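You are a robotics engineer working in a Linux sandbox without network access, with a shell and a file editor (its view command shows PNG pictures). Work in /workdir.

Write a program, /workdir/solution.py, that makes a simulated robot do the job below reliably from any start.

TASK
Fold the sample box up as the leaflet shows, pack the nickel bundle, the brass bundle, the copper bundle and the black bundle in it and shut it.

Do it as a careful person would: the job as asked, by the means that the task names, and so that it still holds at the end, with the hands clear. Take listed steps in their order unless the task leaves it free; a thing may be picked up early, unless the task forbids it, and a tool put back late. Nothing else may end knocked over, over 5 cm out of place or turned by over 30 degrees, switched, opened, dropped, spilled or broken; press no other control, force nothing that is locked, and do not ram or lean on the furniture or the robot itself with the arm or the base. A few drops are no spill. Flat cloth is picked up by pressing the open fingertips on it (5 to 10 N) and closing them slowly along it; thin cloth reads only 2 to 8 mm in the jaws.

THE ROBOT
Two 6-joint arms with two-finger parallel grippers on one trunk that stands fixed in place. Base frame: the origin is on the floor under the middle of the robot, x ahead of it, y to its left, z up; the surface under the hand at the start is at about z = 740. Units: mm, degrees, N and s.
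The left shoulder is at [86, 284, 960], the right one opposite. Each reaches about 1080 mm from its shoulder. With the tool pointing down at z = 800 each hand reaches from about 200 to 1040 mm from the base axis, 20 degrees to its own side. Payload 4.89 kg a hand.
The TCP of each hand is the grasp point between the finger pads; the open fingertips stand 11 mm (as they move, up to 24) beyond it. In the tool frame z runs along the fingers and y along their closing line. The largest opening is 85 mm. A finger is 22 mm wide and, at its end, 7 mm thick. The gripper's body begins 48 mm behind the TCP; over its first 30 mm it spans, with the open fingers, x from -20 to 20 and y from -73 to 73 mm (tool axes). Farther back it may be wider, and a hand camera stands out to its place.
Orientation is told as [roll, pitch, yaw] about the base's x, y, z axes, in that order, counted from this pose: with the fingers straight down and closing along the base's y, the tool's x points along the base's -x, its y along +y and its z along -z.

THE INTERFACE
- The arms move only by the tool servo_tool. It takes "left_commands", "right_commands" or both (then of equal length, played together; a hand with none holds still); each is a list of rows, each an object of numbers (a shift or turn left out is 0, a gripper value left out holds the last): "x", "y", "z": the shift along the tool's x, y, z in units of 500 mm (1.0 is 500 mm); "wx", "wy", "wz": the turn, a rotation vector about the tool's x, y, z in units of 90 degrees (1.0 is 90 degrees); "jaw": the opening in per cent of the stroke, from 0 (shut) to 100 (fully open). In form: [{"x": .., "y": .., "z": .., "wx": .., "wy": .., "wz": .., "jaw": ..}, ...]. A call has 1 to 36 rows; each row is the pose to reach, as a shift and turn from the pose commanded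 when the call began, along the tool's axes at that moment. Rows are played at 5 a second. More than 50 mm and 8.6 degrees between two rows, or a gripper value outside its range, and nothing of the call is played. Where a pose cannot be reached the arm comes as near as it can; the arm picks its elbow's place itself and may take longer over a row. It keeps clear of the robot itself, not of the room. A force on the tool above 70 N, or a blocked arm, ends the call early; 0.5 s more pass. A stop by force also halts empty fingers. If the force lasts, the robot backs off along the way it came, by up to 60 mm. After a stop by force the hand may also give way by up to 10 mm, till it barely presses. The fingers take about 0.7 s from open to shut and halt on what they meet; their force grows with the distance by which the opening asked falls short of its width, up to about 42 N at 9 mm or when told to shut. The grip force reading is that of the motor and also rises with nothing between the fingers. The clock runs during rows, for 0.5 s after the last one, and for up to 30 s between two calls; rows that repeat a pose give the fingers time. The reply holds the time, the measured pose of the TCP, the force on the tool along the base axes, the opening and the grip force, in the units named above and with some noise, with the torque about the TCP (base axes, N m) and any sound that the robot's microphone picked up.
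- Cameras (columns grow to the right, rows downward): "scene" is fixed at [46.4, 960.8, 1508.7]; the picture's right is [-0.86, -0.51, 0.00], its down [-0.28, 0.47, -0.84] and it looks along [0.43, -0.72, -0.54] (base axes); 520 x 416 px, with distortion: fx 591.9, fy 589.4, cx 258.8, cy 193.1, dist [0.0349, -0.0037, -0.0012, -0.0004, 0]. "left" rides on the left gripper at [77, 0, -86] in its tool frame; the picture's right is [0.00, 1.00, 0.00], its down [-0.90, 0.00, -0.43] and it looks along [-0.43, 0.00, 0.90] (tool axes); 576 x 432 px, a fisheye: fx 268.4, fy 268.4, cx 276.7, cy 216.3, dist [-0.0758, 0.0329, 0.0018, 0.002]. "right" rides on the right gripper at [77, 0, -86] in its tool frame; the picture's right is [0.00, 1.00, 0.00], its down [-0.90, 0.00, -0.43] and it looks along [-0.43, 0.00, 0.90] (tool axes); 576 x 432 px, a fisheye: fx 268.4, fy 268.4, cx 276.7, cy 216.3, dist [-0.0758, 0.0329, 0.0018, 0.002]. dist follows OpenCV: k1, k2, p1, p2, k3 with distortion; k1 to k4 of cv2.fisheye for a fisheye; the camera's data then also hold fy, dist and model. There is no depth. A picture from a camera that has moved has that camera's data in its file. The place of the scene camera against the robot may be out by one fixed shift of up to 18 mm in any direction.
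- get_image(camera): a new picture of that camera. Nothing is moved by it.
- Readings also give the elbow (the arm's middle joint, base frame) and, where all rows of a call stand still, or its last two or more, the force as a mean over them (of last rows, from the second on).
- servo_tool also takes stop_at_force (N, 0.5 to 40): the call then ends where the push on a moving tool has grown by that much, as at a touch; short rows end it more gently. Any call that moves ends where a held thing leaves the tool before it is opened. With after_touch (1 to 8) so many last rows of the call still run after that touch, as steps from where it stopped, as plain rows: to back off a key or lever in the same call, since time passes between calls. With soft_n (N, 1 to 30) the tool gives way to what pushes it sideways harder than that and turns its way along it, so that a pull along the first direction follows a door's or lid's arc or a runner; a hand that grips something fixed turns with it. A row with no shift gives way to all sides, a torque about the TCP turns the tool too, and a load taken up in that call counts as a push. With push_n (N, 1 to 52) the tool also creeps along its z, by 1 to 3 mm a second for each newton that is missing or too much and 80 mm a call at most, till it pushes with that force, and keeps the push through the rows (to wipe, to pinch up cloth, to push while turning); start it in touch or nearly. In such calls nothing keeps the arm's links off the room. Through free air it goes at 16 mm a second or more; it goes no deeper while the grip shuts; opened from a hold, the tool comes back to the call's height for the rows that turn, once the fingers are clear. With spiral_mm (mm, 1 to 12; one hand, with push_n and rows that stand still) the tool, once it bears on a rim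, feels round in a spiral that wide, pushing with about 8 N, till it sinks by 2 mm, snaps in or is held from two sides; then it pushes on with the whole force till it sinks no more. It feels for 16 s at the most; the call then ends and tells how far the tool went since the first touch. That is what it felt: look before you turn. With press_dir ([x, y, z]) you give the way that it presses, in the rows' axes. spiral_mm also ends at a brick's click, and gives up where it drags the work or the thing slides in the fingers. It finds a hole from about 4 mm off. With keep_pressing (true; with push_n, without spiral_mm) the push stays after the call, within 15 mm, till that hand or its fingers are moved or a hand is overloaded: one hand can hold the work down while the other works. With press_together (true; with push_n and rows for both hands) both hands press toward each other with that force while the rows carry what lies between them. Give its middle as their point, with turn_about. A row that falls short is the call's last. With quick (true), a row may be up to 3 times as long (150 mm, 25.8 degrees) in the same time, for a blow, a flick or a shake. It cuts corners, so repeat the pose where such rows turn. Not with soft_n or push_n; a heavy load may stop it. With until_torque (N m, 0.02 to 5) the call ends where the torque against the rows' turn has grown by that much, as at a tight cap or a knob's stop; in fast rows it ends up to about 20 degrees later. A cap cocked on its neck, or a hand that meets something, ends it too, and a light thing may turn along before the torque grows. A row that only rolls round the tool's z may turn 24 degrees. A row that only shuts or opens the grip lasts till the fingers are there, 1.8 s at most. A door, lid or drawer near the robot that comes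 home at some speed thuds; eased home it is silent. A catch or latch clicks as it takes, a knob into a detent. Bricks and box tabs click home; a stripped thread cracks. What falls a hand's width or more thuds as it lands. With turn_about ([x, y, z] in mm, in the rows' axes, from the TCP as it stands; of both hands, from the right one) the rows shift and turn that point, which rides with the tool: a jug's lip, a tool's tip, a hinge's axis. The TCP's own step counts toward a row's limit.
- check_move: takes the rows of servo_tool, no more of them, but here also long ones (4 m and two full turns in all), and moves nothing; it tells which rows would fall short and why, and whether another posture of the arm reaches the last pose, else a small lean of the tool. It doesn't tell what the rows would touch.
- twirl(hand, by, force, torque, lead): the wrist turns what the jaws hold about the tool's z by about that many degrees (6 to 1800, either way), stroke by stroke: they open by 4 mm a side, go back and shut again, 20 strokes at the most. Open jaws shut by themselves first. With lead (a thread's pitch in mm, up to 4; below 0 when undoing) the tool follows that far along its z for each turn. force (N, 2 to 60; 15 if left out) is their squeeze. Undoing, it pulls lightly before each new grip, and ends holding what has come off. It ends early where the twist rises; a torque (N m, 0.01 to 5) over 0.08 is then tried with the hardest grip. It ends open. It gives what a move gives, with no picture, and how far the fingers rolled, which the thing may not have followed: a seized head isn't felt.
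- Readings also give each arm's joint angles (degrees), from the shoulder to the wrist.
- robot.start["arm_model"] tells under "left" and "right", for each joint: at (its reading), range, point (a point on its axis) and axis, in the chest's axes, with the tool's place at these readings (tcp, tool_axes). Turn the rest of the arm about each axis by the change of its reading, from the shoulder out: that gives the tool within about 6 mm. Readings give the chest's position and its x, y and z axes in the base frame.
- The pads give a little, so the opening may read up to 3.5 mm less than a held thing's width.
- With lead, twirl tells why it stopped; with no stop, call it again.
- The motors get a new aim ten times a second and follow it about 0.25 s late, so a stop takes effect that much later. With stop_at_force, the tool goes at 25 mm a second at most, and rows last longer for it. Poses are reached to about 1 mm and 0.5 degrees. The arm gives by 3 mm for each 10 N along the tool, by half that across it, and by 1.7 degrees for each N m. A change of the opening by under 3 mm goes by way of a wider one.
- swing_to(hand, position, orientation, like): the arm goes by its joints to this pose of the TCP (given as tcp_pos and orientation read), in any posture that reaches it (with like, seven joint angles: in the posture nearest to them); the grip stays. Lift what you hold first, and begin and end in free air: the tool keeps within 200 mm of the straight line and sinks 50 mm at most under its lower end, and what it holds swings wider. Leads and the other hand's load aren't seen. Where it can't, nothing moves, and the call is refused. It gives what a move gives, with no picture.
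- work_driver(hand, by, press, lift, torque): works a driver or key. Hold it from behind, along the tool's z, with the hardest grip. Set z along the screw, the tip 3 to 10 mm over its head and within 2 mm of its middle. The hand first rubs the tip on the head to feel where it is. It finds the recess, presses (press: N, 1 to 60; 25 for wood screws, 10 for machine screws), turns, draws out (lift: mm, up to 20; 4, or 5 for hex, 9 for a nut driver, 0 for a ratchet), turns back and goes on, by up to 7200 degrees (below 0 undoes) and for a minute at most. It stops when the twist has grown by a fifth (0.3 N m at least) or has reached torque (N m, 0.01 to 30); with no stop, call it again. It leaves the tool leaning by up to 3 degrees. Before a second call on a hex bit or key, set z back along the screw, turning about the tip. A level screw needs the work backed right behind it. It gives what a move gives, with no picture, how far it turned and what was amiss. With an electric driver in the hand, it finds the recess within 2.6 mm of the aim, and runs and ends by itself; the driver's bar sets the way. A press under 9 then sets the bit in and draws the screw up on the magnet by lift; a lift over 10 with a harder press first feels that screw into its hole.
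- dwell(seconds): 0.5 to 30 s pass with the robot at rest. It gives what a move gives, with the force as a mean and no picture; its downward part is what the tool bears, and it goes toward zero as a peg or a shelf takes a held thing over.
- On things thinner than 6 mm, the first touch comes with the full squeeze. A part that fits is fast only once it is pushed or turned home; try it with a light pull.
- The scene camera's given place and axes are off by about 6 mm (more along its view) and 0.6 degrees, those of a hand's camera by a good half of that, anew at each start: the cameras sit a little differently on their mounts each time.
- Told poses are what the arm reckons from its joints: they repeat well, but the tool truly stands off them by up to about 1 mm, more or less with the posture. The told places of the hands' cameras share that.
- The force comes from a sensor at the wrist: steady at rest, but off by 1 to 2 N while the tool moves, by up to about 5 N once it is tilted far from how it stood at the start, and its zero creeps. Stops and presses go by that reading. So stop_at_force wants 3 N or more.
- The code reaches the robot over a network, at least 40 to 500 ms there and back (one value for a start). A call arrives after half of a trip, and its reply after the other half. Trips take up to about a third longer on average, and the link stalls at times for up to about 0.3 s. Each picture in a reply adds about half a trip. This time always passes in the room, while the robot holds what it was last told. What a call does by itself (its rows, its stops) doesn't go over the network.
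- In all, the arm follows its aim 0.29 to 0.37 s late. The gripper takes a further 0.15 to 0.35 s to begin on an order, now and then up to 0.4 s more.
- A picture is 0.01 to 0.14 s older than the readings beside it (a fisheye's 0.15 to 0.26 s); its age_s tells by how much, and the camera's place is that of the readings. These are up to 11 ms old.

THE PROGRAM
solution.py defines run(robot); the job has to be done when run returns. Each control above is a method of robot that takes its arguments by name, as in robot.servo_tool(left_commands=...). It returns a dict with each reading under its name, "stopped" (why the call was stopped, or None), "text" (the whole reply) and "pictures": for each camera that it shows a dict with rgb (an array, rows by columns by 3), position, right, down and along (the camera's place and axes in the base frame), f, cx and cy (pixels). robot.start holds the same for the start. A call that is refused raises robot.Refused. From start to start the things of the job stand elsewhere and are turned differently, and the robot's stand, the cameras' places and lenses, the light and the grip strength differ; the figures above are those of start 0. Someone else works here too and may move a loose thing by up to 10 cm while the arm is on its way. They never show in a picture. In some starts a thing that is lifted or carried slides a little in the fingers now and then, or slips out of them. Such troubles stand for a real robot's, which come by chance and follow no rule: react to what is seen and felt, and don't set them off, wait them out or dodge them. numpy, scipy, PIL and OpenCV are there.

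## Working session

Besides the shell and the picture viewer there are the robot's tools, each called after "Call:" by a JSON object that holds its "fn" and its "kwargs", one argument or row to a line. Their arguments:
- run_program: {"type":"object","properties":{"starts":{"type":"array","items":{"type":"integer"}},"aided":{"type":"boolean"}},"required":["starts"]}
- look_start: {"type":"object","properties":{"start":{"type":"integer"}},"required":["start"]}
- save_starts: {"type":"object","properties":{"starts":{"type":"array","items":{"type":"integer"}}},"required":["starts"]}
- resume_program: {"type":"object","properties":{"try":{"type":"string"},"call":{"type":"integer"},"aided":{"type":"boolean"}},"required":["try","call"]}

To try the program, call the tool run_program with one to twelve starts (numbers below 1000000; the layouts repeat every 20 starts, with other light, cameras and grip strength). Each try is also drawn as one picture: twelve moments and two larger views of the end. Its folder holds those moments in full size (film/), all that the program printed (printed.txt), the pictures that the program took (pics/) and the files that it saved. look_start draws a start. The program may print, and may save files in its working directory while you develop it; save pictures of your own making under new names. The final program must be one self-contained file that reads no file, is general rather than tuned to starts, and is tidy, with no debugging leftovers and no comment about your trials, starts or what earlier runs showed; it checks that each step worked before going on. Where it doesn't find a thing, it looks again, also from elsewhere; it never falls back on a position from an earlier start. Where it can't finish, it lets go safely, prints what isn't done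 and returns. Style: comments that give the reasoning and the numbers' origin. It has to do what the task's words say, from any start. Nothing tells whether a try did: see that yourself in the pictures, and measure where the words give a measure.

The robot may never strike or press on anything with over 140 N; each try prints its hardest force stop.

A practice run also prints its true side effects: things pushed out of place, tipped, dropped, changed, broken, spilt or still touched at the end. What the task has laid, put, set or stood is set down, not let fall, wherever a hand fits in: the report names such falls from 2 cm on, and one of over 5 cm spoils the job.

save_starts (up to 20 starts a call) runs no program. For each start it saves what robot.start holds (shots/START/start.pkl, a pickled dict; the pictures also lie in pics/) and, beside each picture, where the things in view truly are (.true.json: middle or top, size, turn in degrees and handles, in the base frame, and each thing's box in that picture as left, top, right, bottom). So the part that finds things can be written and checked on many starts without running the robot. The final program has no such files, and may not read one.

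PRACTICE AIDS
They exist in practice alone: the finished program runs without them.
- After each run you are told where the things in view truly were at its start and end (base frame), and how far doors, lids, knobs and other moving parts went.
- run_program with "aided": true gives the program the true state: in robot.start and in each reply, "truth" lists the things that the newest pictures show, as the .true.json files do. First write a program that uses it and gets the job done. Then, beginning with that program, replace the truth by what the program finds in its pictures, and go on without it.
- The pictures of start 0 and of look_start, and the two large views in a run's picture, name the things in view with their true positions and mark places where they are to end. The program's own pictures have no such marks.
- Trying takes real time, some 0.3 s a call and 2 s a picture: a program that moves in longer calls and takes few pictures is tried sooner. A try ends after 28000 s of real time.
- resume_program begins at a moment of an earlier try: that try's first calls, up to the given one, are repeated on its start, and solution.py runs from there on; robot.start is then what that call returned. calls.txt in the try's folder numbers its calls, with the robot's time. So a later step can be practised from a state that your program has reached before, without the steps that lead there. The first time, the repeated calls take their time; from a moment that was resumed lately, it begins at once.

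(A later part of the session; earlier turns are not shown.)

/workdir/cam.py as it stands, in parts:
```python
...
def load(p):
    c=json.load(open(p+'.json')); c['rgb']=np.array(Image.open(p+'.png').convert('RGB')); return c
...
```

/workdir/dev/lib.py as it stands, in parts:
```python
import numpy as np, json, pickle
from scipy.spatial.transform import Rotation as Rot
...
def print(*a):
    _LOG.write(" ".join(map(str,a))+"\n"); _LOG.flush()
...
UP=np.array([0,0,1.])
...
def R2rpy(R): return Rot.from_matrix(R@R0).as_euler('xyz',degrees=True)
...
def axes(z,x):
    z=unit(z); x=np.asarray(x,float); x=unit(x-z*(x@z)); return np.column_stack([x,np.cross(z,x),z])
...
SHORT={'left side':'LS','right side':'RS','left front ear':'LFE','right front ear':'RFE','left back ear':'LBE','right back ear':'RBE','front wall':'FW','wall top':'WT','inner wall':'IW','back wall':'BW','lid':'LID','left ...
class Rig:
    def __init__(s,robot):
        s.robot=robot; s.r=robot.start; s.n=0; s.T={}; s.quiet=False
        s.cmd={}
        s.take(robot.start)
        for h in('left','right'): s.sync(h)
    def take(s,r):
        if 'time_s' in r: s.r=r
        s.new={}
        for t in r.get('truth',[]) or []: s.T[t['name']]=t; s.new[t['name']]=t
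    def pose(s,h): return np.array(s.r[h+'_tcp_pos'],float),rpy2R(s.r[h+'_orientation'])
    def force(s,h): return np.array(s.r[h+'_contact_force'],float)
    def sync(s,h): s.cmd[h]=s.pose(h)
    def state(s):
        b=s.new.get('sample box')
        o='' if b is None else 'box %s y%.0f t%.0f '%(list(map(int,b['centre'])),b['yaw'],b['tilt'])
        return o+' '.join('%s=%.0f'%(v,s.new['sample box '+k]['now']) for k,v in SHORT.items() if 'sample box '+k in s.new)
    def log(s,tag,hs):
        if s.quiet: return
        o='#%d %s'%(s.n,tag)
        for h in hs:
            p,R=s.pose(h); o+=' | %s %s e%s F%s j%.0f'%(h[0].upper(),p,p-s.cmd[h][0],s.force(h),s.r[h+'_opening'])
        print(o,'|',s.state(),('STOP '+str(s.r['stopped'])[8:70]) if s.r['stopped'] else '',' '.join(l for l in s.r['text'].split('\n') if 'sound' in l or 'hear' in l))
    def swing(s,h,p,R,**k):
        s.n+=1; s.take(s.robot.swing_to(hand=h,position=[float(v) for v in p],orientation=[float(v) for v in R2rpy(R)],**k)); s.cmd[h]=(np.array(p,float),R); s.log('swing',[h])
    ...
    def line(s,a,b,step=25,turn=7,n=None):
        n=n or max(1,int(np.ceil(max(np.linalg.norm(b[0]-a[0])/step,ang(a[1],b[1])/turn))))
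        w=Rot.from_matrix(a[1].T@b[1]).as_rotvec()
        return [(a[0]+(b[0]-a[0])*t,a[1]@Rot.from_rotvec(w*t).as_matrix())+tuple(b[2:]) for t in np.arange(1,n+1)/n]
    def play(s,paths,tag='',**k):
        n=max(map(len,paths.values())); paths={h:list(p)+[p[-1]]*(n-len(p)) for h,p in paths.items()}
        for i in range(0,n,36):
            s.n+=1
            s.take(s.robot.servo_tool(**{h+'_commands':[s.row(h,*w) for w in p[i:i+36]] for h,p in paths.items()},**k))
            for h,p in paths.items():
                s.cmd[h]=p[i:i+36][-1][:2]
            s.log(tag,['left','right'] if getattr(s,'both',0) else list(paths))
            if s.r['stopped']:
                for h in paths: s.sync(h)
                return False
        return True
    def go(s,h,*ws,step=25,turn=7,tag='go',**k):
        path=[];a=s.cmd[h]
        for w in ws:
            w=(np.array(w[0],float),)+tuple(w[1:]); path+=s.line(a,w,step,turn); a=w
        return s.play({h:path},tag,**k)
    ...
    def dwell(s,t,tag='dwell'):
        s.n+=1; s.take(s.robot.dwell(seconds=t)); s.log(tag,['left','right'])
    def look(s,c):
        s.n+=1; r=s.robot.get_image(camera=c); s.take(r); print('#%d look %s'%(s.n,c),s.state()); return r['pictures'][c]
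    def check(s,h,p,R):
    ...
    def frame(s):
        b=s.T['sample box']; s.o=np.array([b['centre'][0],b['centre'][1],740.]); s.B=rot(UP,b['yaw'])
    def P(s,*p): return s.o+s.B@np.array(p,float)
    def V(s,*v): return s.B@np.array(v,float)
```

```bash
cd /workdir; ./L | sed 's/ RS=.*//; s/ LFE=.*//; s/dwell.*box/dwell box/' | cut -c1-170
```

```text
/workdir/runs/006_start14/
#1  | L [686.6 311.6 983.4] e[ 0.3 -0.2  0.3] F[ 0.  -0.4 -0.3] j0 | R [ 657.  -294.1 1045.7] e[ 0.  -0.4  0.3] F[-0.3  0.   0.3] j0 | box [409, 65, 741] y-180 t0 LS=0
#2 swing | L [386.6  94.9 861.1] e[-0.3  0.3 -0.2] F[0.6 1.  0.2] j0 | box [409, 65, 741] y-180 t0 LS=0
#3 go | L [387.   94.7 776.2] e[ 0.1  0.1 -0.1] F[0.4 0.6 0.7] j0 | box [409, 65, 741] y-180 t0 LS=0
#4 go | L [386.7  94.7 768.4] e[-0.2  0.1  7.1] F[-2.9  0.1 20.8] j0 | box [409, 65, 741] y-180 t0 LS=0
#5 swing | R [548.9  45.5 863.5] e[-0.1  0.5  0. ] F[ 0.1 -0.3  0.4] j0 | box [409, 65, 741] y-180 t0 LS=0
#6 go | R [544.   44.9 771.8] e[ 0.  -0.1  0.3] F[-0.7  0.   0.6] j0 | box [409, 65, 741] y-180 t0 LS=0
#7 go | R [543.8  44.8 763.3] e[-0.2 -0.2  0.1] F[-0.4 -0.1  0. ] j0 | box [409, 65, 741] y-180 t0 LS=0
#8 go | R [538.6  45.  764. ] e[ 3.1 -0.   0.8] F[ 8.8 -0.2  0.4] j0 | box [409, 65, 741] y180 t0 LS=0
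#9 a6 | R [538.3  44.6 767.2] e[ 3.  -0.4 -0.1] F[ 8.8 -0.3 -1.4] j0 | box [408, 65, 741] y180 t0 LS=5
#10 a12 | R [537.2  43.7 771.1] e[ 2.6 -1.3 -0.2] F[ 8.1 -0.1 -2. ] j0 | box [408, 65, 741] y180 t0 LS=10
#11 a20 | R [535.8  44.1 776.5] e[ 2.7 -0.9 -0. ] F[ 9.  -1.7 -2.4] j0 | box [408, 65, 741] y180 t0 LS=17
#12 a28 | R [534.1  44.2 781.8] e[ 3.2 -0.8  0.3] F[ 8.9 -2.4 -0.9] j0 | box [408, 65, 741] y179 t0 LS=23
#13 a36 | R [531.4  44.2 787.2] e[ 3.3 -0.8  1.1] F[ 8.4 -0.6 -0.1] j0 | box [408, 65, 741] y179 t0 LS=30
#14 a45 | R [527.1  44.1 793. ] e[ 3.  -0.9  2.2] F[ 8.3 -0.6  1.9] j0 | box [408, 65, 741] y179 t0 LS=40
#15 a55 | R [522.2  44.1 797.4] e[ 3.3 -0.9  2.3] F[ 8.6 -0.5  3.9] j0 | box [408, 65, 741] y179 t0 LS=49
#16 go | R [554.1  44.5 798.4] e[ 0.1 -0.5 -0.1] F[-0.3 -0.1  0.3] j0 | box [408, 65, 741] y179 t0 LS=20
#17 dwell box [408, 65, 741] y179 t0 LS=20
#19 push100 | R [524.1  44.7 785.3] e[ 2.6 -0.3  1.2] F[ 6.  -0.3  1.2] j0 | box [408, 65, 741] y179 t0 LS=49
#20 rel | R [554.   45.3 799.4] e[0.  0.3 0.9] F[-0.7 -0.1  0. ] j0 | box [408, 65, 741] y179 t0 LS=22
#21 dwell box [408, 65, 741] y179 t0 LS=22
#23 push90 | R [514.1  45.1 791.8] e[2.6 0.1 2.5] F[5.2 0.9 2.5] j0 | box [408, 65, 741] y179 t0 LS=66
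#24 rel | R [553.6  44.4 799. ] e[-0.4 -0.6  0.5] F[-0.4 -0.3  0.3] j0 | box [408, 65, 741] y179 t0 LS=31
#25 dwell box [408, 65, 741] y179 t0 LS=31
#27 push80 | R [502.3  44.9 792.8] e[ 0.8 -0.1  1.1] F[ 3.4 -1.2  1.7] j0 | box [408, 65, 741] y179 t0 LS=82
#28 rel | R [553.5  44.9 799.3] e[-0.5 -0.1  0.8] F[ 0.1  0.  -0.2] j0 | box [408, 65, 741] y179 t0 LS=40
#29 dwell box [408, 65, 741] y179 t0 LS=40
#31 push70 | R [492.1  45.  792.7] e[ 0.6 -0.   1. ] F[4.6 0.3 1.6] j0 | box [408, 65, 741] y179 t0 LS=99
#32 rel | R [553.7  44.8 798.9] e[-0.3 -0.2  0.4] F[-0.2 -0.1  0.5] j0 | box [408, 65, 741] y179 t0 LS=49
#33 dwell box [408, 65, 741] y179 t0 LS=49
#35 push60 | R [483.   45.3 789.9] e[1.5 0.3 0.6] F[4.7 1.9 0.7] j0 | box [408, 65, 741] y179 t0 LS=119
#36 rel | R [553.5  44.3 798.8] e[-0.5 -0.7  0.3] F[-0.4  0.   0. ] j0 | box [408, 65, 741] y179 t0 LS=60
#37 dwell box [408, 65, 741] y179 t0 LS=60
#39 push50 | R [474.4  44.9 786.6] e[ 2.9 -0.1  2.5] F[ 9.2 -0.7  2.8] j0 | box [408, 65, 741] y179 t0 LS=137
#40 rel | R [554.   44.8 799.1] e[ 0.  -0.2  0.6] F[-0.5 -0.2 -0.1] j0 | box [408, 65, 741] y179 t0 LS=70
#41 dwell box [408, 65, 741] y179 t0 LS=70
#43 push45 | R [471.3  44.8 784.3] e[ 4.8 -0.2  4.3] F[13.8 -2.   6.5] j0 | box [407, 65, 741] y179 t0 LS=142
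#44 rel | R [553.7  44.4 799.2] e[-0.3 -0.6  0.7] F[-0.3 -0.2  0.1] j0 | box [407, 65, 741] y179 t0 LS=76
#45 dwell box [407, 65, 741] y179 t0 LS=76
#46 dwell box [408, 65, 741] y179 t0 LS=76
```

```bash
cd /workdir/dev; python3 - <<'E'
s=open('lib.py').read()
s=s.replace("""        for h in('left','right'): s.sync(h)
""","""        for h in('left','right'): s.sync(h)
        s.hist={}
        if RESUME:
            s.hist=pickle.load(open(RESUME[0],'rb')); s.n=RESUME[1]; s.cmd,s.o,s.B=s.hist[s.n]
            s.hist={k:v for k,v in s.hist.items() if k<=s.n}
    def save(s):
        s.hist[s.n]=(dict(s.cmd),getattr(s,'o',None),getattr(s,'B',None)); pickle.dump(s.hist,open('state.pkl','wb'))
""",1)
s=s.replace("""        if s.quiet: return
""","""        s.save()
        if s.quiet: return
""")
s=s.replace("""                for h in paths: s.sync(h)
""","""                for h in paths: s.sync(h)
                s.save()
""")
s=s.replace("s.take(r); print('#%d look","s.take(r); s.save(); print('#%d look")
s=s.replace("""        o='' if b is None else 'box %s y%.0f t%.0f '%(list(map(int,b['centre'])),b['yaw'],b['tilt'])
        return o+' '.join('%s=%.0f'%(v,s.new['sample box '+k]['now']) for k,v in SHORT.items() if 'sample box '+k in s.new)""",
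"""        cur={v:round(s.new['sample box '+k]['now']) for k,v in SHORT.items() if 'sample box '+k in s.new}
        if b is not None: cur['box']='%d,%d,%d,y%.0f,t%.0f'%(*b['centre'],b['yaw'],b['tilt'])
        last=s.__dict__.setdefault('last',{})
        o=' '.join('%s=%s'%(k,v) for k,v in cur.items() if last.get(k,0)!=v); last.update(cur)
        return o""")
s=s.replace("""o+=' | %s %s e%s F%s j%.0f'%(h[0].upper(),p,p-s.cmd[h][0],s.force(h),s.r[h+'_opening'])""",
"""B=getattr(s,'B',np.eye(3)); f=lambda v:','.join('%.1f'%x for x in v); o+=' | %s e(%s) F(%s) j%.0f'%(h[0].upper(),f((p-s.cmd[h][0])@B),f(s.force(h)@B),s.r[h+'_opening'])""")
s=s.replace("s.log(tag,['left','right'])","s.log(tag,['left','right'] if getattr(s,'both',0) else [])")
s+='''
def tip(p,R,T=23.5): return (np.asarray(p,float)-R[:,2]*T,R)
'''
open('lib.py','w').write(s)
E
cat > mk <<'E'
#!/bin/bash
cd /workdir/dev
if [ "$1" = "-r" ]; then d=$(ls -d /workdir/runs/$2_*); H="RESUME=('$d/state.pkl',$3)"; shift 3; else H="RESUME=None"; fi
(echo "$H"; cat lib.py "$@") > ../solution.py
E
cat > prim.py <<'E'
def pin(g,h,x,y,lean,depth=0):
    R=axes(g.V(0,lean,-1),g.V(0,-np.sign(lean),0))
    g.quiet=1
    g.swing(h,*tip(g.P(x,y,110),R))
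    g.go(h,tip(g.P(x,y,15),R))
    g.quiet=0
    g.go(h,tip(g.P(x,y,depth),R),step=3,tag='pin')
def unpin(g,h,dy):
    p,R=g.cmd[h]; g.go(h,(p+UP*110,R),(p+UP*130+g.V(0,dy,0),R),step=40,tag='unpin')
def side(g,h,s,y=25,end=48):
    R=axes(-UP,g.V(s,0,0))
    W=lambda x,z:tip(g.P(s*(x+11),y,z),R)
    g.quiet=1
    g.swing(h,*W(130,110))
    g.go(h,W(125,8)); g.go(h,W(125,-0.3),W(115.5,-0.3),step=2)
    g.quiet=0
    r=39
    g.play({h:[W(76.5+r*np.cos(t),-0.3+r*np.sin(t)) for t in np.radians(np.arange(5,61,5))]},'lift')
    g.go(h,W(128,35),W(126,5),step=10)
    g.play({h:[W(x,max(3,np.sqrt(max(43.5**2-(x-76.5)**2,0))-15)) for x in np.linspace(124,end,26)]},'push')
    return W
E
cat > e3.py <<'E'
def run(robot):
    g=Rig(robot); g.frame()
    g.play({'left':[g.cmd['left']+(0,)],'right':[g.cmd['right']+(0,)]})
    pin(g,'left',0,-35,0.5)
    W=side(g,'right',-1,end=52)
    for hold in (0,0,0,25,0):
        if hold: g.dwell(hold)
        p=g.cmd['right']
        g.go('right',W(100,35),step=10,tag='rel')
        g.go('right',W(76,28),p,step=4,tag='again')
    g.go('right',W(100,35),W(100,110),step=10,tag='rel')
    W=side(g,'right',1,end=52)
    g.go('right',W(40,30),step=3,tag='more')
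    g.go('right',W(40,20),step=3,tag='more')
    g.go('right',W(40,14),step=3,tag='more')
    g.go('right',W(40,8),step=3,tag='more')
    g.go('right',W(60,60),W(100,110),step=10,tag='rel')
    g.look('scene'); g.look('left')
E
./mk prim.py e3.py
```

```text
(no output)
```

Call:
{"fn": "run_program", "kwargs": {
  "starts": [14],
  "aided": true
}}

```text
start 14: the program ran to its end; ended at 118 s after 35 calls; force stops 0; side effects: sample box is still touched; picture: runs/007_start14/film.png
truly, at the start (base frame, mm): sample box middle [409.0, 65.0, 741.0], turned -180.0 degrees; nickel bundle middle [597.0, 134.0, 749.0], turned 169.0 degrees; sample box inside top [409.0, 64.0, 743.0], turned -180.0 degrees; brass bundle middle [594.0, -41.0, 749.0], turned 129.0 degrees; copper bundle middle [669.0, -220.0, 749.0], turned 159.0 degrees; black bundle middle [597.0, -122.0, 749.0], turned 66.0 degrees; sample box left front ear middle [507.0, 158.0, 741.0], turned to -0.0 degrees (shut 90.0, open 0.0); box leaflet middle [825.0, -53.0, 873.0], turned -85.0 degrees; green tray middle [710.0, -510.0, 755.0], turned -90.0 degrees; sample box inner wall middle [409.0, 205.0, 741.0], turned to 0.0 degrees (shut 90.0, open 0.0); sample box left lid wing middle [497.0, -114.0, 741.0], turned to 0.0 degrees (shut 90.0, open 0.0); sample box left side middle [507.0, 65.0, 741.0], turned to 0.0 degrees (shut 90.0, open 0.0); sample box wall top middle [409.0, 181.0, 741.0], turned to -0.0 degrees (shut 90.0, open 0.0); sample box front wall middle [409.0, 156.0, 741.0], turned to -0.0 degrees (shut 90.0, open 0.0); sample box lid flap middle [409.0, -192.0, 741.0], turned to 0.0 degrees (shut 90.0, open 0.0); sample box left back ear middle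 [507.0, -25.0, 741.0], turned to 0.0 degrees (shut 90.0, open 0.0)
truly, at the end (base frame, mm): sample box middle [411.0, 65.0, 741.0], turned -180.0 degrees; nickel bundle middle [597.0, 134.0, 749.0], turned 169.0 degrees; brass bundle middle [594.0, -41.0, 749.0], turned 129.0 degrees; copper bundle middle [669.0, -220.0, 749.0], turned 159.0 degrees; black bundle middle [597.0, -122.0, 749.0], turned 66.0 degrees; sample box front wall middle [411.0, 156.0, 742.0], turned to 0.1 degrees (shut 90.0, open 0.0); sample box wall top middle [411.0, 181.0, 742.0], turned to -0.0 degrees (shut 90.0, open 0.0); sample box left side middle [490.0, 65.0, 763.0], turned to 81.6 degrees (shut 90.0, open 0.0); sample box left front ear middle [491.0, 158.0, 763.0], turned to -0.9 degrees (shut 90.0, open 0.0); sample box inner wall middle [411.0, 206.0, 742.0], turned to -0.0 degrees (shut 90.0, open 0.0); sample box right side middle [313.0, 65.0, 741.0], turned to 0.0 degrees (shut 90.0, open 0.0); sample box right front ear middle [313.0, 158.0, 742.0], turned to 0.0 degrees (shut 90.0, open 0.0); sample box back wall middle [411.0, -25.0, 741.0], turned to 0.0 degrees (shut 90.0, open 0.0); sample box right back ear middle [313.0, -25.0, 742.0], turned to 0.0 degrees (shut 90.0, open 0.0); sample box left back ear middle [491.0, -25.0, 763.0], turned to -1.0 degrees (shut 90.0, open 0.0); sample box right lid wing middle [323.0, -114.0, 742.0], turned to -0.0 degrees (shut 90.0, open 0.0)
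truly, parts that move: sample box left front ear turns from 90 (shut) to 0 (open) degrees: -0 at the start, -5.8 to -0 on the way, -0.9 at the end; sample box inner wall turns from 90 (shut) to 0 (open) degrees: 0 at the start, 0 to 0 on the way, -0 at the end; sample box left lid wing turns from 90 (shut) to 0 (open) degrees: 0 at the start, 0 to 0 on the way, 0 at the end; sample box left side turns from 90 (shut) to 0 (open) degrees: 0 at the start, 0 to 137.2 on the way, 81.6 at the end; sample box wall top turns from 90 (shut) to 0 (open) degrees: -0 at the start, -0 to -0 on the way, -0 at the end; sample box front wall turns from 90 (shut) to 0 (open) degrees: -0 at the start, -0 to 0.1 on the way, 0.1 at the end; sample box lid flap turns from 90 (shut) to 0 (open) degrees: 0 at the start, 0 to 0 on the way, 0 at the end; sample box left back ear turns from 90 (shut) to 0 (open) degrees: 0 at the start, -5.8 to 0 on the way, -1 at the end
```

```bash
cd /workdir; ./L
```

```text
/workdir/runs/007_start14/
#1  | L e(-0.3,0.2,0.3) F(0.0,0.4,-0.3) j0 | R e(0.0,0.4,0.3) F(0.3,-0.0,0.3) j0 | box=409,65,741,y-180,t0  
#4 pin | L e(-0.1,0.2,7.5) F(4.5,-0.8,24.5) j0 |   
#8 lift | R e(-3.1,0.2,3.4) F(-8.4,1.5,5.0) j0 | LS=57 box=408,65,741,y180,t0  
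#9 go | R e(0.2,0.0,0.3) F(-0.2,0.0,0.4) j0 | LS=25  
#10 push | R e(-2.6,0.3,2.1) F(-8.2,0.7,3.7) j0 | LS=136 LFE=-3 LBE=-3  
#11 rel | R e(0.6,0.4,0.0) F(0.5,-0.3,0.1) j0 | LS=70 LFE=-1 LBE=-1  
#12 again | R e(-3.0,0.2,1.9) F(-8.9,0.9,2.6) j0 | LS=137 LFE=-4 LBE=-4  
#13 rel | R e(0.7,0.3,0.6) F(0.8,-0.2,0.1) j0 | LS=74 LFE=-1 LBE=-1  
#14 again | R e(-3.0,0.0,1.7) F(-7.5,0.7,3.0) j0 | LS=136 LFE=-3 LBE=-3  
#15 rel | R e(0.4,0.2,0.2) F(0.5,0.3,-0.1) j0 | LS=76 LFE=-1 LBE=-1  
#16 again | R e(-3.0,0.1,2.1) F(-7.8,0.3,2.6) j0 | LS=136 LFE=-4 LBE=-4  
#17 dwell | LS=137 LFE=-6 LBE=-6 box=408,65,741,y179,t0  
#18 rel | R e(0.3,0.5,0.0) F(0.5,-0.5,0.1) j0 | LS=82 LFE=-1 LBE=-1  
#19 again | R e(-2.7,0.2,1.6) F(-8.3,0.7,2.7) j0 | LS=136 LFE=-3 LBE=-3  
#20 rel | R e(0.6,0.0,0.2) F(0.1,-0.0,0.0) j0 | LS=82 LFE=-1 LBE=-1  
#21 again | R e(-2.7,-0.2,1.9) F(-7.0,0.6,1.8) j0 | LS=136 LFE=-3 LBE=-3  
#22 rel | R e(0.2,0.5,0.4) F(0.2,0.4,-0.1) j0 | LS=82 LFE=-1 LBE=-1  
#26 lift | R e(0.4,0.6,0.3) F(0.3,0.4,0.0) j0 | box=411,65,741,y-180,t0  
#27 go | R e(0.5,-0.0,-0.5) F(-0.3,-0.1,0.2) j0 |   
#28 push | R e(0.4,-0.1,0.1) F(0.5,-0.3,0.3) j0 |   
#29 more | R e(-0.0,-0.7,-0.1) F(0.4,-0.0,0.0) j0 |   
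#30 more | R e(-0.3,0.1,-0.2) F(0.5,-0.2,0.4) j0 |   
#31 more | R e(0.5,-0.0,0.1) F(0.4,-0.0,0.2) j0 |   
#32 more | R e(-0.2,0.3,0.5) F(0.3,0.6,0.0) j0 |   
#33 rel | R e(0.0,0.6,-0.1) F(0.1,-0.2,-0.2) j0 |   
#34 look scene 
#35 look left 
```

```bash
cd /workdir/dev; cat > prim.py <<'E'
K=2.8
def mean_force(g,h):
    q=g.quiet; g.quiet=1; g.dwell(0.5); g.quiet=q; return g.force(h)
def pin(g,h,x,y,lean,depth=-5,R=None):
    if R is None: R=axes(g.V(0,lean,-1),g.V(0,-np.sign(lean),0))
    g.quiet=1
    g.swing(h,*tip(g.P(x,y,110),R))
    g.go(h,tip(g.P(x,y,15),R))
    f0=mean_force(g,h)
    g.go(h,tip(g.P(x,y,depth),R),step=3,tag='pin')
    f=mean_force(g,h)-f0; f[2]=0
    g.quiet=0
    g.go(h,(g.cmd[h][0]+f/K,R),tag='pin')
def unpin(g,h,dy):
    p,R=g.cmd[h]; g.go(h,(p+UP*20,R),(p+UP*110,R),(p+UP*130+g.V(0,dy,0),R),step=40,tag='unpin')
def edge_lift(g,h,edge,out,L,push,upto,R=None):
    """edge: point of the edge on the table; out: outward unit vector"""
    if R is None: R=axes(-UP,out)
    half=abs(R[:,0]@out)*11+abs(R[:,1]@out)*7
    W=lambda d,z:tip(edge+out*(d+half)+UP*z,R)
    g.quiet=1
    g.swing(h,*W(7,110))
    g.go(h,W(7,8)); f0=mean_force(g,h)
    g.go(h,W(7,-1.5),step=2,stop_at_force=3)
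    z=g.cmd[h][0][2]-W(0,0)[0][2]
    g.go(h,W(-1,z),step=2)
    for i in range(5):
        f=(mean_force(g,h)-f0)@out
        if f>push-1.2: break
        g.go(h,(g.cmd[h][0]-out*(push-f)/K,R),step=2)
    dm=(g.pose(h)[0]-W(0,0)[0])@out; dc=(g.cmd[h][0]-W(0,0)[0])@out
    print('edge z %.1f f %.1f at %.1f cmd %.1f'%(z,f,dm,dc),i)
    g.quiet=0
    r=L+dc-dm
    g.play({h:[W(dm-L+r*np.cos(t),z+r*np.sin(t)) for t in np.radians(np.arange(5,upto+1,5))]},'lift')
    return dm
def side(g,h,s,y=25,end=52,hold=8):
    R=axes(-UP,g.V(s,0,0))
    dm=edge_lift(g,h,g.P(s*120,y,0),g.V(s,0,0),43.5,11,60)
    W=lambda x,z:tip(g.P(s*(x+11+dm),y,z),R)
    g.go(h,W(128,35),W(126,5),step=10)
    g.play({h:[W(x,max(3,np.sqrt(max(43.5**2-(x-76.5)**2,0))-15)) for x in np.linspace(124,end,26)]},'push')
    g.dwell(hold)
    g.go(h,W(100,35),W(100,110),step=10,tag='rel')
def ear(g,h,sx,sy,upto=160,z=22,r=34,hold=4):
    R=axes(-UP,g.V(0,sy,0))
    xh=76.5+4
    def W(b,z=z,gap=0):
        b=np.radians(b); d=np.array([-np.sin(b),np.cos(b)]); n=np.array([np.cos(b),np.sin(b)])
        p=np.array([xh,66])+r*d+n*(1.5+gap+7.5*abs(n[0])+11*abs(n[1]))
        return tip(g.P(sx*p[0],sy*p[1],z),R)
    g.quiet=1
    g.swing(h,*W(0,110,15))
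    g.go(h,W(0,z,15))
    g.quiet=0
    g.play({h:[W(b) for b in np.arange(0,upto+1,5)]},'ear')
    g.dwell(hold)
    g.play({h:[W(b,gap=3) for b in np.arange(upto,59,-10)]+g.line(W(60,gap=3),W(60,100,3))},'rel')
E
cat > e4.py <<'E'
def run(robot):
    g=Rig(robot); g.frame()
    g.play({'left':[g.cmd['left']+(0,)],'right':[g.cmd['right']+(0,)]})
    pin(g,'left',0,-35,0.5)
    side(g,'right',-1)
    side(g,'right',1)
    g.frame()
    ear(g,'right',1,1,160)
    ear(g,'right',-1,1,180)
    g.look('scene'); g.look('left'); g.look('right')
E
./mk prim.py e4.py
```

```text
(no output)
```

Call:
{"fn": "run_program", "kwargs": {
  "starts": [14],
  "aided": true
}}

```text
start 14: the program ran to its end; ended at 151 s after 61 calls; force stops 0; side effects: sample box is still touched; picture: runs/008_start14/film.png
truly, at the start (base frame, mm): sample box middle [409.0, 65.0, 741.0], turned -180.0 degrees; nickel bundle middle [597.0, 134.0, 749.0], turned 169.0 degrees; sample box inside top [409.0, 64.0, 743.0], turned -180.0 degrees; brass bundle middle [594.0, -41.0, 749.0], turned 129.0 degrees; copper bundle middle [669.0, -220.0, 749.0], turned 159.0 degrees; black bundle middle [597.0, -122.0, 749.0], turned 66.0 degrees; sample box left front ear middle [507.0, 158.0, 741.0], turned to -0.0 degrees (shut 90.0, open 0.0); box leaflet middle [825.0, -53.0, 873.0], turned -85.0 degrees; green tray middle [710.0, -510.0, 755.0], turned -90.0 degrees; sample box inner wall middle [409.0, 205.0, 741.0], turned to 0.0 degrees (shut 90.0, open 0.0); sample box left lid wing middle [497.0, -114.0, 741.0], turned to 0.0 degrees (shut 90.0, open 0.0); sample box left side middle [507.0, 65.0, 741.0], turned to 0.0 degrees (shut 90.0, open 0.0); sample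 box wall top middle [409.0, 181.0, 741.0], turned to -0.0 degrees (shut 90.0, open 0.0); sample box front wall middle [409.0, 156.0, 741.0], turned to -0.0 degrees (shut 90.0, open 0.0); sample box lid flap middle [409.0, -192.0, 741.0], turned to 0.0 degrees (shut 90.0, open 0.0); sample box left back ear middle [507.0, -25.0, 741.0], turned to 0.0 degrees (shut 90.0, open 0.0)
truly, at the end (base frame, mm): sample box middle [393.0, 68.0, 741.0], turned 177.0 degrees; nickel bundle middle [597.0, 134.0, 749.0], turned 169.0 degrees; sample box inside top [393.0, 66.0, 743.0], turned 177.0 degrees; brass bundle middle [594.0, -41.0, 749.0], turned 129.0 degrees; copper bundle middle [669.0, -220.0, 749.0], turned 159.0 degrees; black bundle middle [597.0, -122.0, 749.0], turned 66.0 degrees; sample box front wall middle [398.0, 158.0, 742.0], turned to 0.0 degrees (shut 90.0, open 0.0); sample box wall top middle [399.0, 183.0, 742.0], turned to -0.0 degrees (shut 90.0, open 0.0); sample box left side middle [491.0, 62.0, 742.0], turned to 1.1 degrees (shut 90.0, open 0.0); sample box inner wall middle [400.0, 208.0, 742.0], turned to -0.0 degrees (shut 90.0, open 0.0); sample box left front ear middle [496.0, 155.0, 742.0], turned to 0.0 degrees (shut 90.0, open 0.0); sample box right side middle [295.0, 73.0, 741.0], turned to -0.0 degrees (shut 90.0, open 0.0); sample box right front ear middle [300.0, 165.0, 742.0], turned to 0.1 degrees (shut 90.0, open 0.0); sample box left back ear middle [486.0, -28.0, 742.0], turned to 0.0 degrees (shut 90.0, open 0.0); sample box back wall middle [388.0, -23.0, 741.0], turned to 0.0 degrees (shut 90.0, open 0.0); sample box left lid wing middle [472.0, -116.0, 741.0], turned to 0.0 degrees (shut 90.0, open 0.0)
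truly, parts that move: sample box left front ear turns from 90 (shut) to 0 (open) degrees: -0 at the start, -0 to -0 on the way, 0 at the end; sample box inner wall turns from 90 (shut) to 0 (open) degrees: 0 at the start, 0 to 0 on the way, -0 at the end; sample box left lid wing turns from 90 (shut) to 0 (open) degrees: 0 at the start, 0 to 0 on the way, 0 at the end; sample box left side turns from 90 (shut) to 0 (open) degrees: 0 at the start, 0 to 1.4 on the way, 1.1 at the end; sample box wall top turns from 90 (shut) to 0 (open) degrees: -0 at the start, -0 to -0 on the way, -0 at the end; sample box front wall turns from 90 (shut) to 0 (open) degrees: -0 at the start, -0 to -0 on the way, 0 at the end; sample box lid flap turns from 90 (shut) to 0 (open) degrees: 0 at the start, 0 to 0 on the way, 0 at the end; sample box left back ear turns from 90 (shut) to 0 (open) degrees: 0 at the start, 0 to 0 on the way, 0 at the end
```

```bash
cd /workdir; ./L
```

```text
/workdir/runs/008_start14/
#1  | L e(-0.3,0.2,0.3) F(0.0,0.4,-0.3) j0 | R e(0.0,0.4,0.3) F(0.3,-0.0,0.3) j0 | box=409,65,741,y-180,t0  
#7 pin | L e(-2.2,0.5,12.6) F(0.7,-0.4,35.8) j0 |   
edge z 0.1 f 2.0 at -17.1 cmd -17.8 4
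#23 lift | R e(-0.4,0.5,-0.5) F(-0.2,-0.2,0.2) j0 | LS=1 box=393,67,741,y178,t0  
#24 go | R e(-0.2,0.2,-0.5) F(0.1,0.1,0.1) j0 |   
#25 push | R e(-0.8,0.4,-0.6) F(-0.1,0.1,0.1) j0 | box=391,68,741,y177,t0  
#26 dwell |   
#27 rel | R e(-0.6,0.8,-0.2) F(0.2,0.1,-0.2) j0 |   
edge z 3.0 f 0.7 at -20.7 cmd -20.0 4
#43 lift | R e(-0.6,-0.2,-0.4) F(0.6,-0.2,-0.1) j0 | box=392,68,741,y177,t0  
#44 go | R e(-0.0,-0.5,-0.4) F(0.3,-0.0,0.9) j0 |   
#45 push | R e(-0.2,0.0,0.2) F(0.4,0.2,-0.1) j0 |   
#46 dwell |   
#47 rel | R e(-0.4,0.2,0.1) F(0.4,-0.2,-0.2) j0 |   
#50 ear | R e(-0.3,0.2,-0.4) F(0.3,0.7,-0.1) j0 | box=393,68,741,y177,t0  
#51 dwell |   
#52 rel | R e(0.1,0.4,0.0) F(0.0,-0.1,-0.1) j0 |   
#55 ear | R e(0.7,-0.1,-0.1) F(0.4,0.4,0.0) j0 |   
#56 ear | R e(0.0,0.0,0.3) F(0.6,0.2,0.3) j0 |   
#57 dwell |   
#58 rel | R e(0.1,0.2,0.2) F(0.6,-0.3,-0.1) j0 |   
#59 look scene 
#60 look left 
#61 look right 
```

```bash
cd /workdir; python3 -c "
from PIL import Image
import glob
fs=sorted(glob.glob('runs/008_start14/pics/*.png'))[3:]
W=Image.new('RGB',(576*3,432))
for i,p in enumerate(fs[:3]): W.paste(Image.open(p),((i%3)*576,(i//3)*432))
W.save('pics/t.png')"; cat runs/008_start14/calls.txt | head -24 | tr '\n' ';'
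```

```text
1 1.8 s servo_tool;2 4.3 s swing_to;3 6.0 s servo_tool;4 7.2 s dwell;5 9.5 s servo_tool;6 10.8 s dwell;7 11.8 s servo_tool;8 15.8 s swing_to;9 17.6 s servo_tool;10 18.9 s dwell;11 21.0 s servo_tool;12 22.7 s servo_tool;13 23.9 s dwell;14 25.2 s servo_tool;15 26.4 s dwell;16 27.7 s servo_tool;17 28.9 s dwell;18 30.2 s servo_tool;19 31.4 s dwell;20 32.7 s servo_tool;21 34.0 s dwell;22 35.2 s servo_tool;23 38.5 s servo_tool;24 40.9 s servo_tool;
```

View /workdir/pics/t.png

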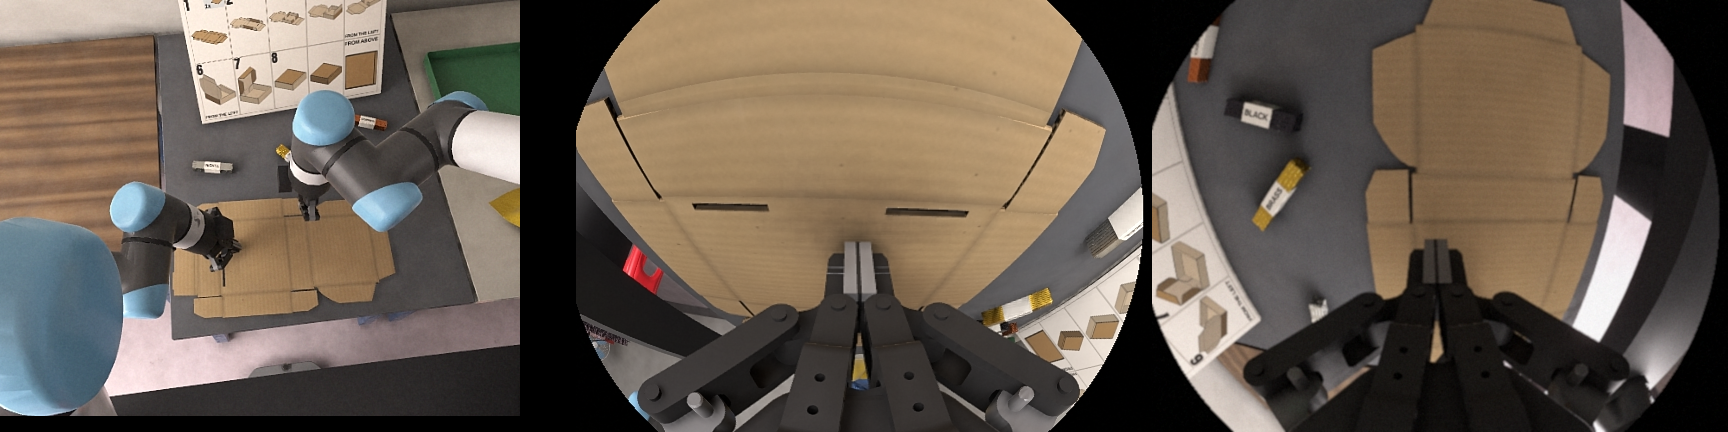

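```bash
cd /workdir/dev; cat > e5.py <<'E'
def run(robot):
    g=Rig(robot); g.both=1
    g.dwell(0.5)
    print(g.r['text'])
    g.sync('left')
    p,R=g.cmd['left']
    g.play({'left':[g.cmd['left']]*8},'press',push_n=30,keep_pressing=True,press_dir=[float(v) for v in R.T@-UP])
    print(g.r['text'])
    g.dwell(0.5)
    p,R=g.cmd['right']
    g.go('right',(p+UP*5,R)); g.go('right',(p-UP*3,R),stop_at_force=3,step=2)
    g.dwell(0.5)
    p,R=g.cmd['right']
    g.go('right',(p+g.V(12,0,0),R),step=2)
    g.dwell(0.5)
E
./mk -r 008 11 prim.py e5.py
```

```text
(no output)
```

Call:
{"fn": "resume_program", "kwargs": {
  "try": "runs/008_start14",
  "call": 11,
  "aided": true
}}

```text
start 14: the program ran to its end; ended at 33 s after 8 calls; force stops 0; side effects: sample box is still touched; sample box left side is still touched; picture: runs/009_start14/film.png
truly, at the start (base frame, mm): sample box middle [409.0, 65.0, 741.0], turned -180.0 degrees; nickel bundle middle [597.0, 134.0, 749.0], turned 169.0 degrees; sample box inside top [409.0, 64.0, 743.0], turned -180.0 degrees; brass bundle middle [594.0, -41.0, 749.0], turned 129.0 degrees; copper bundle middle [669.0, -220.0, 749.0], turned 159.0 degrees; black bundle middle [597.0, -122.0, 749.0], turned 66.0 degrees; sample box left front ear middle [507.0, 158.0, 741.0], turned to -0.0 degrees (shut 90.0, open 0.0); box leaflet middle [825.0, -53.0, 873.0], turned -85.0 degrees; green tray middle [710.0, -510.0, 755.0], turned -90.0 degrees; sample box inner wall middle [409.0, 205.0, 741.0], turned to 0.0 degrees (shut 90.0, open 0.0); sample box left lid wing middle [497.0, -114.0, 741.0], turned to 0.0 degrees (shut 90.0, open 0.0); sample box left side middle [507.0, 65.0, 741.0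], turned to 0.0 degrees (shut 90.0, open 0.0); sample box wall top middle [409.0, 181.0, 741.0], turned to -0.0 degrees (shut 90.0, open 0.0); sample box front wall middle [409.0, 156.0, 741.0], turned to -0.0 degrees (shut 90.0, open 0.0); sample box lid flap middle [409.0, -192.0, 741.0], turned to 0.0 degrees (shut 90.0, open 0.0); sample box left back ear middle [507.0, -25.0, 741.0], turned to 0.0 degrees (shut 90.0, open 0.0)
truly, at the end (base frame, mm): sample box middle [409.0, 65.0, 741.0], turned 180.0 degrees; nickel bundle middle [597.0, 134.0, 749.0], turned 169.0 degrees; sample box inside top [409.0, 64.0, 743.0], turned 180.0 degrees; brass bundle middle [594.0, -41.0, 749.0], turned 129.0 degrees; copper bundle middle [669.0, -220.0, 749.0], turned 159.0 degrees; black bundle middle [597.0, -122.0, 749.0], turned 66.0 degrees; sample box left side middle [507.0, 65.0, 742.0], turned to 0.9 degrees (shut 90.0, open 0.0); sample box front wall middle [409.0, 156.0, 741.0], turned to 0.0 degrees (shut 90.0, open 0.0); sample box wall top middle [409.0, 181.0, 742.0], turned to -0.0 degrees (shut 90.0, open 0.0); sample box left back ear middle [506.0, -25.0, 742.0], turned to 0.0 degrees (shut 90.0, open 0.0); sample box inner wall middle [409.0, 205.0, 742.0], turned to -0.0 degrees (shut 90.0, open 0.0); sample box right side middle [311.0, 66.0, 741.0], turned to 0.0 degrees (shut 90.0, open 0.0); sample box left front ear middle [507.0, 158.0, 742.0], turned to 0.0 degrees (shut 90.0, open 0.0); sample box right front ear middle [311.0, 159.0, 742.0], turned to 0.0 degrees (shut 90.0, open 0.0); sample box back wall middle [408.0, -25.0, 741.0], turned to 0.0 degrees (shut 90.0, open 0.0); sample box left lid wing middle [496.0, -114.0, 742.0],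 turned to 0.0 degrees (shut 90.0, open 0.0)
truly, parts that move: sample box left front ear turns from 90 (shut) to 0 (open) degrees: -0 at the start, -0 to -0 on the way, 0 at the end; sample box inner wall turns from 90 (shut) to 0 (open) degrees: 0 at the start, 0 to 0 on the way, -0 at the end; sample box left lid wing turns from 90 (shut) to 0 (open) degrees: 0 at the start, 0 to 0 on the way, 0 at the end; sample box left side turns from 90 (shut) to 0 (open) degrees: 0 at the start, 0 to 0.9 on the way, 0.9 at the end; sample box wall top turns from 90 (shut) to 0 (open) degrees: -0 at the start, -0 to -0 on the way, -0 at the end; sample box front wall turns from 90 (shut) to 0 (open) degrees: -0 at the start, -0 to -0 on the way, 0 at the end; sample box lid flap turns from 90 (shut) to 0 (open) degrees: 0 at the start, 0 to 0 on the way, 0 at the end; sample box left back ear turns from 90 (shut) to 0 (open) degrees: 0 at the start, 0 to 0 on the way, 0 at the end
```

```bash
cd /workdir; ./L | grep -v -E '^(right_|chest|left_(joint|elbow|moment|orient|grasp|open))'
```

```text
/workdir/runs/009_start14/
#12 dwell | L e(-2.4,0.5,13.3) F(0.2,-1.5,3.8) j0 | R e(-1.0,0.1,-0.3) F(0.5,-0.1,0.2) j0 | box=409,65,741,y-180,t0  
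time_s: 22.2
left_tcp_pos: [409.1, 110.4, 769.3]
left_contact_force: [-0.2, 1.5, 3.8]
left_mean force: [-0.05, 1.51, 3.62]
#13 press | L e(-0.3,-0.4,-0.9) F(5.7,-1.9,31.1) j0 | R e(-0.7,0.2,0.0) F(0.4,0.2,0.2) j0 |   
time_s: 24.7
left_tcp_pos: [409.4, 110.8, 768.4]
left_contact_force: [-5.7, 1.9, 31.1]
left_mean force: [-4.97, 2.17, 27.04]
left_still pressing with: 30
left joints allow a turn about the tool's z of: [90.0, -250.0]
#14 dwell | L e(-0.3,-0.4,-0.9) F(5.9,-2.0,30.9) j0 | R e(-0.6,0.2,0.0) F(0.5,-0.0,0.1) j0 |   
#15 go | L e(-0.4,-0.4,-0.9) F(5.2,-1.7,30.7) j0 | R e(-0.3,0.1,-0.5) F(0.2,-0.2,0.0) j0 |   
#16 go | L e(-0.4,-0.4,-0.9) F(5.0,-1.4,30.8) j0 | R e(0.1,0.8,2.8) F(0.2,0.3,0.2) j0 | box=409,65,741,y180,t0 STOP in row 4 (right hand): the force on the tool changed by as muc 
#17 dwell | L e(-0.4,-0.4,-0.9) F(4.8,-1.3,30.9) j0 | R e(-0.1,-0.1,0.3) F(0.3,0.3,0.2) j0 |   
#18 go | L e(-0.4,-0.3,-0.9) F(5.4,-1.5,28.9) j0 | R e(-4.3,-0.1,0.9) F(-10.1,-0.4,-0.1) j0 | LS=1  
#19 dwell | L e(-0.4,-0.3,-0.9) F(5.6,-1.5,28.9) j0 | R e(-4.2,0.1,0.9) F(-9.9,0.3,0.1) j0 |   
```

```bash
cd /workdir/dev; python3 - <<'E'
s=open('prim.py').read()
a=s.index("    f0=mean_force(g,h)\n    g.go(h,tip(g.P(x,y,depth)"); b=s.index("def unpin")
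s=s[:a]+"""    g.go(h,tip(g.P(x,y,3),R),step=4)
    g.quiet=0
    press(g,h)
def press(g,h,n=32):
    p,R=g.cmd[h]
    g.play({h:[g.cmd[h]]*6},'press',push_n=n,keep_pressing=True,press_dir=[float(v) for v in R.T@-UP])
    g.cmd[h]=(g.pose(h)[0],R); g.save()
"""+s[b:]
s=s.replace("""    p,R=g.cmd[h]; g.go(h,(p+UP*20,R)""","""    p,R=g.cmd[h]; g.go(h,(p+UP*20,R),step=10,tag='unpin'); g.cmd[h]=(g.pose(h)[0],R); g.go(h,(p+UP*20,R)""")
s=s.replace("q=g.quiet; g.quiet=1; g.dwell(0.5); g.quiet=q; return g.force(h)","return g.force(h)")
open('prim.py','w').write(s)
s=open('lib.py').read()
s=s.replace("o='#%d %s'%(s.n,tag)","o='#%d %.0fs/%.0f %s'%(s.n,s.r['time_s'],time.time()-T0,tag)").replace("import numpy as np, json, pickle","import numpy as np, json, pickle, time\nT0=time.time()")
open('lib.py','w').write(s)
E
./mk prim.py e4.py
```

```text
(no output)
```

Call:
{"fn": "run_program", "kwargs": {
  "starts": [14],
  "aided": true
}}

```text
start 14: the program ran to its end; ended at 125 s after 40 calls; force stops 0; side effects: sample box is still touched; picture: runs/010_start14/film.png
truly, at the start (base frame, mm): sample box middle [409.0, 65.0, 741.0], turned -180.0 degrees; nickel bundle middle [597.0, 134.0, 749.0], turned 169.0 degrees; sample box inside top [409.0, 64.0, 743.0], turned -180.0 degrees; brass bundle middle [594.0, -41.0, 749.0], turned 129.0 degrees; copper bundle middle [669.0, -220.0, 749.0], turned 159.0 degrees; black bundle middle [597.0, -122.0, 749.0], turned 66.0 degrees; sample box left front ear middle [507.0, 158.0, 741.0], turned to -0.0 degrees (shut 90.0, open 0.0); box leaflet middle [825.0, -53.0, 873.0], turned -85.0 degrees; green tray middle [710.0, -510.0, 755.0], turned -90.0 degrees; sample box inner wall middle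 [409.0, 205.0, 741.0], turned to 0.0 degrees (shut 90.0, open 0.0); sample box left lid wing middle [497.0, -114.0, 741.0], turned to 0.0 degrees (shut 90.0, open 0.0); sample box left side middle [507.0, 65.0, 741.0], turned to 0.0 degrees (shut 90.0, open 0.0); sample box wall top middle [409.0, 181.0, 741.0], turned to -0.0 degrees (shut 90.0, open 0.0); sample box front wall middle [409.0, 156.0, 741.0], turned to -0.0 degrees (shut 90.0, open 0.0); sample box lid flap middle [409.0, -192.0, 741.0], turned to 0.0 degrees (shut 90.0, open 0.0); sample box left back ear middle [507.0, -25.0, 741.0], turned to 0.0 degrees (shut 90.0, open 0.0)
truly, at the end (base frame, mm): sample box middle [397.0, 79.0, 741.0], turned 173.0 degrees; nickel bundle middle [597.0, 134.0, 749.0], turned 169.0 degrees; sample box inside top [397.0, 77.0, 743.0], turned 173.0 degrees; brass bundle middle [594.0, -41.0, 749.0], turned 129.0 degrees; copper bundle middle [669.0, -220.0, 749.0], turned 159.0 degrees; black bundle middle [597.0, -122.0, 749.0], turned 66.0 degrees; sample box front wall middle [409.0, 169.0, 742.0], turned to 1.0 degrees (shut 90.0, open 0.0); sample box left side middle [476.0, 69.0, 763.0], turned to 81.6 degrees (shut 90.0, open 0.0); sample box wall top middle [412.0, 193.0, 742.0], turned to 1.2 degrees (shut 90.0, open 0.0); sample box left front ear middle [489.0, 161.0, 763.0], turned to -1.2 degrees (shut 90.0, open 0.0); sample box left back ear middle [461.0, -20.0, 763.0], turned to 10.6 degrees (shut 90.0, open 0.0); sample box inner wall middle [415.0, 218.0, 743.0], turned to -0.0 degrees (shut 90.0, open 0.0); sample box right side middle [300.0, 91.0, 742.0], turned to 0.1 degrees (shut 90.0, open 0.0); sample box right front ear middle [312.0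, 183.0, 742.0], turned to 1.1 degrees (shut 90.0, open 0.0); sample box back wall middle [386.0, -11.0, 741.0], turned to 0.0 degrees (shut 90.0, open 0.0); sample box left lid wing middle [462.0, -110.0, 742.0], turned to 0.8 degrees (shut 90.0, open 0.0)
truly, parts that move: sample box left front ear turns from 90 (shut) to 0 (open) degrees: -0 at the start, -7.7 to -0 on the way, -1.2 at the end; sample box inner wall turns from 90 (shut) to 0 (open) degrees: 0 at the start, 0 to 0 on the way, -0 at the end; sample box left lid wing turns from 90 (shut) to 0 (open) degrees: 0 at the start, 0 to 0.8 on the way, 0.8 at the end; sample box left side turns from 90 (shut) to 0 (open) degrees: 0 at the start, 0 to 138.1 on the way, 81.6 at the end; sample box wall top turns from 90 (shut) to 0 (open) degrees: -0 at the start, -0 to 1.2 on the way, 1.2 at the end; sample box front wall turns from 90 (shut) to 0 (open) degrees: -0 at the start, -0 to 1.1 on the way, 1 at the end; sample box lid flap turns from 90 (shut) to 0 (open) degrees: 0 at the start, 0 to 0 on the way, 0 at the end; sample box left back ear turns from 90 (shut) to 0 (open) degrees: 0 at the start, -7.7 to 10.6 on the way, 10.6 at the end
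```

```bash
cd /workdir; ./L
```

```text
/workdir/runs/010_start14/
#1 2s/2  | L e(-0.3,0.2,0.3) F(0.0,0.4,-0.3) j0 | R e(0.0,0.4,0.3) F(0.3,-0.0,0.3) j0 | box=409,65,741,y-180,t0  
#5 10s/15 press | L e(-0.2,0.1,4.4) F(5.1,-1.2,31.1) j0 |   
edge z 0.4 f 11.3 at -1.1 cmd -5.4 2
#12 25s/44 lift | R e(-3.8,0.2,2.8) F(-7.9,1.5,5.4) j0 | LS=59 box=409,65,741,y180,t0  
#13 27s/48 go | R e(-0.2,-0.1,-0.4) F(0.1,0.5,0.4) j0 | LS=26  
#14 34s/59 push | R e(-4.0,0.0,2.1) F(-8.4,1.5,3.6) j0 | LS=137 LFE=-3 LBE=-3  
#15 42s/72 dwell | LS=138 LFE=-8 LBE=-8  
#16 46s/76 rel | R e(-0.7,0.0,-0.3) F(0.6,-0.1,0.0) j0 | LS=82 LFE=-1 LBE=-1  
edge z 0.1 f 10.3 at -0.5 cmd -3.5 1
#22 61s/98 lift | R e(-0.1,-0.0,-0.1) F(0.5,-0.0,-0.2) j0 | box=410,65,741,y-180,t0  
#23 64s/101 go | R e(-0.4,-0.2,-0.1) F(0.1,0.2,0.5) j0 |   
#24 70s/109 push | R e(-0.0,-0.2,0.4) F(0.7,0.1,0.0) j0 |   
#25 78s/118 dwell |   
#26 82s/123 rel | R e(0.1,-0.5,0.2) F(0.4,0.2,-0.6) j0 |   
#29 94s/137 ear | R e(0.2,0.0,-0.3) F(0.1,0.4,0.2) j0 |   
#30 99s/142 dwell |   
#31 103s/147 rel | R e(0.5,0.2,-0.2) F(0.2,0.2,-0.5) j0 |   
#34 114s/162 ear | R e(0.5,0.3,0.7) F(-0.3,0.9,0.0) j0 | LS=101 RFE=1 LBE=7 FW=1 WT=1 LW=1 box=397,80,741,y173,t0  
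#35 115s/164 ear | R e(0.7,0.4,0.3) F(-0.6,0.8,-0.5) j0 | LS=94  
#36 120s/168 dwell | box=397,79,741,y173,t0  
#37 124s/174 rel | R e(0.3,0.2,0.2) F(0.4,0.1,-0.4) j0 | LS=82 LBE=11  
#38 look scene 
#39 look left 
#40 look right 
```

```bash
cd /workdir/dev; cat > e5.py <<'E'
def run(robot):
    g=Rig(robot); g.both=1
    h='right'
    g.dwell(0.5); g.look('right'); g.look('scene')
    p,R=g.cmd[h]
    print(R2rpy(R),g.r['right_orientation'],g.r['right_moment'])
    for a in (3,6,9,12,16,20):
        t=np.radians(a); r=40.5
        g.go(h,(p+g.V(r*np.cos(t)-r,0,r*np.sin(t)),R)); print(g.r['right_orientation'],g.r['right_moment'],g.new.get('sample box right side',{}).get('centre'))
    g.look('right')
E
./mk -r 010 21 prim.py e5.py
```

```text
(no output)
```

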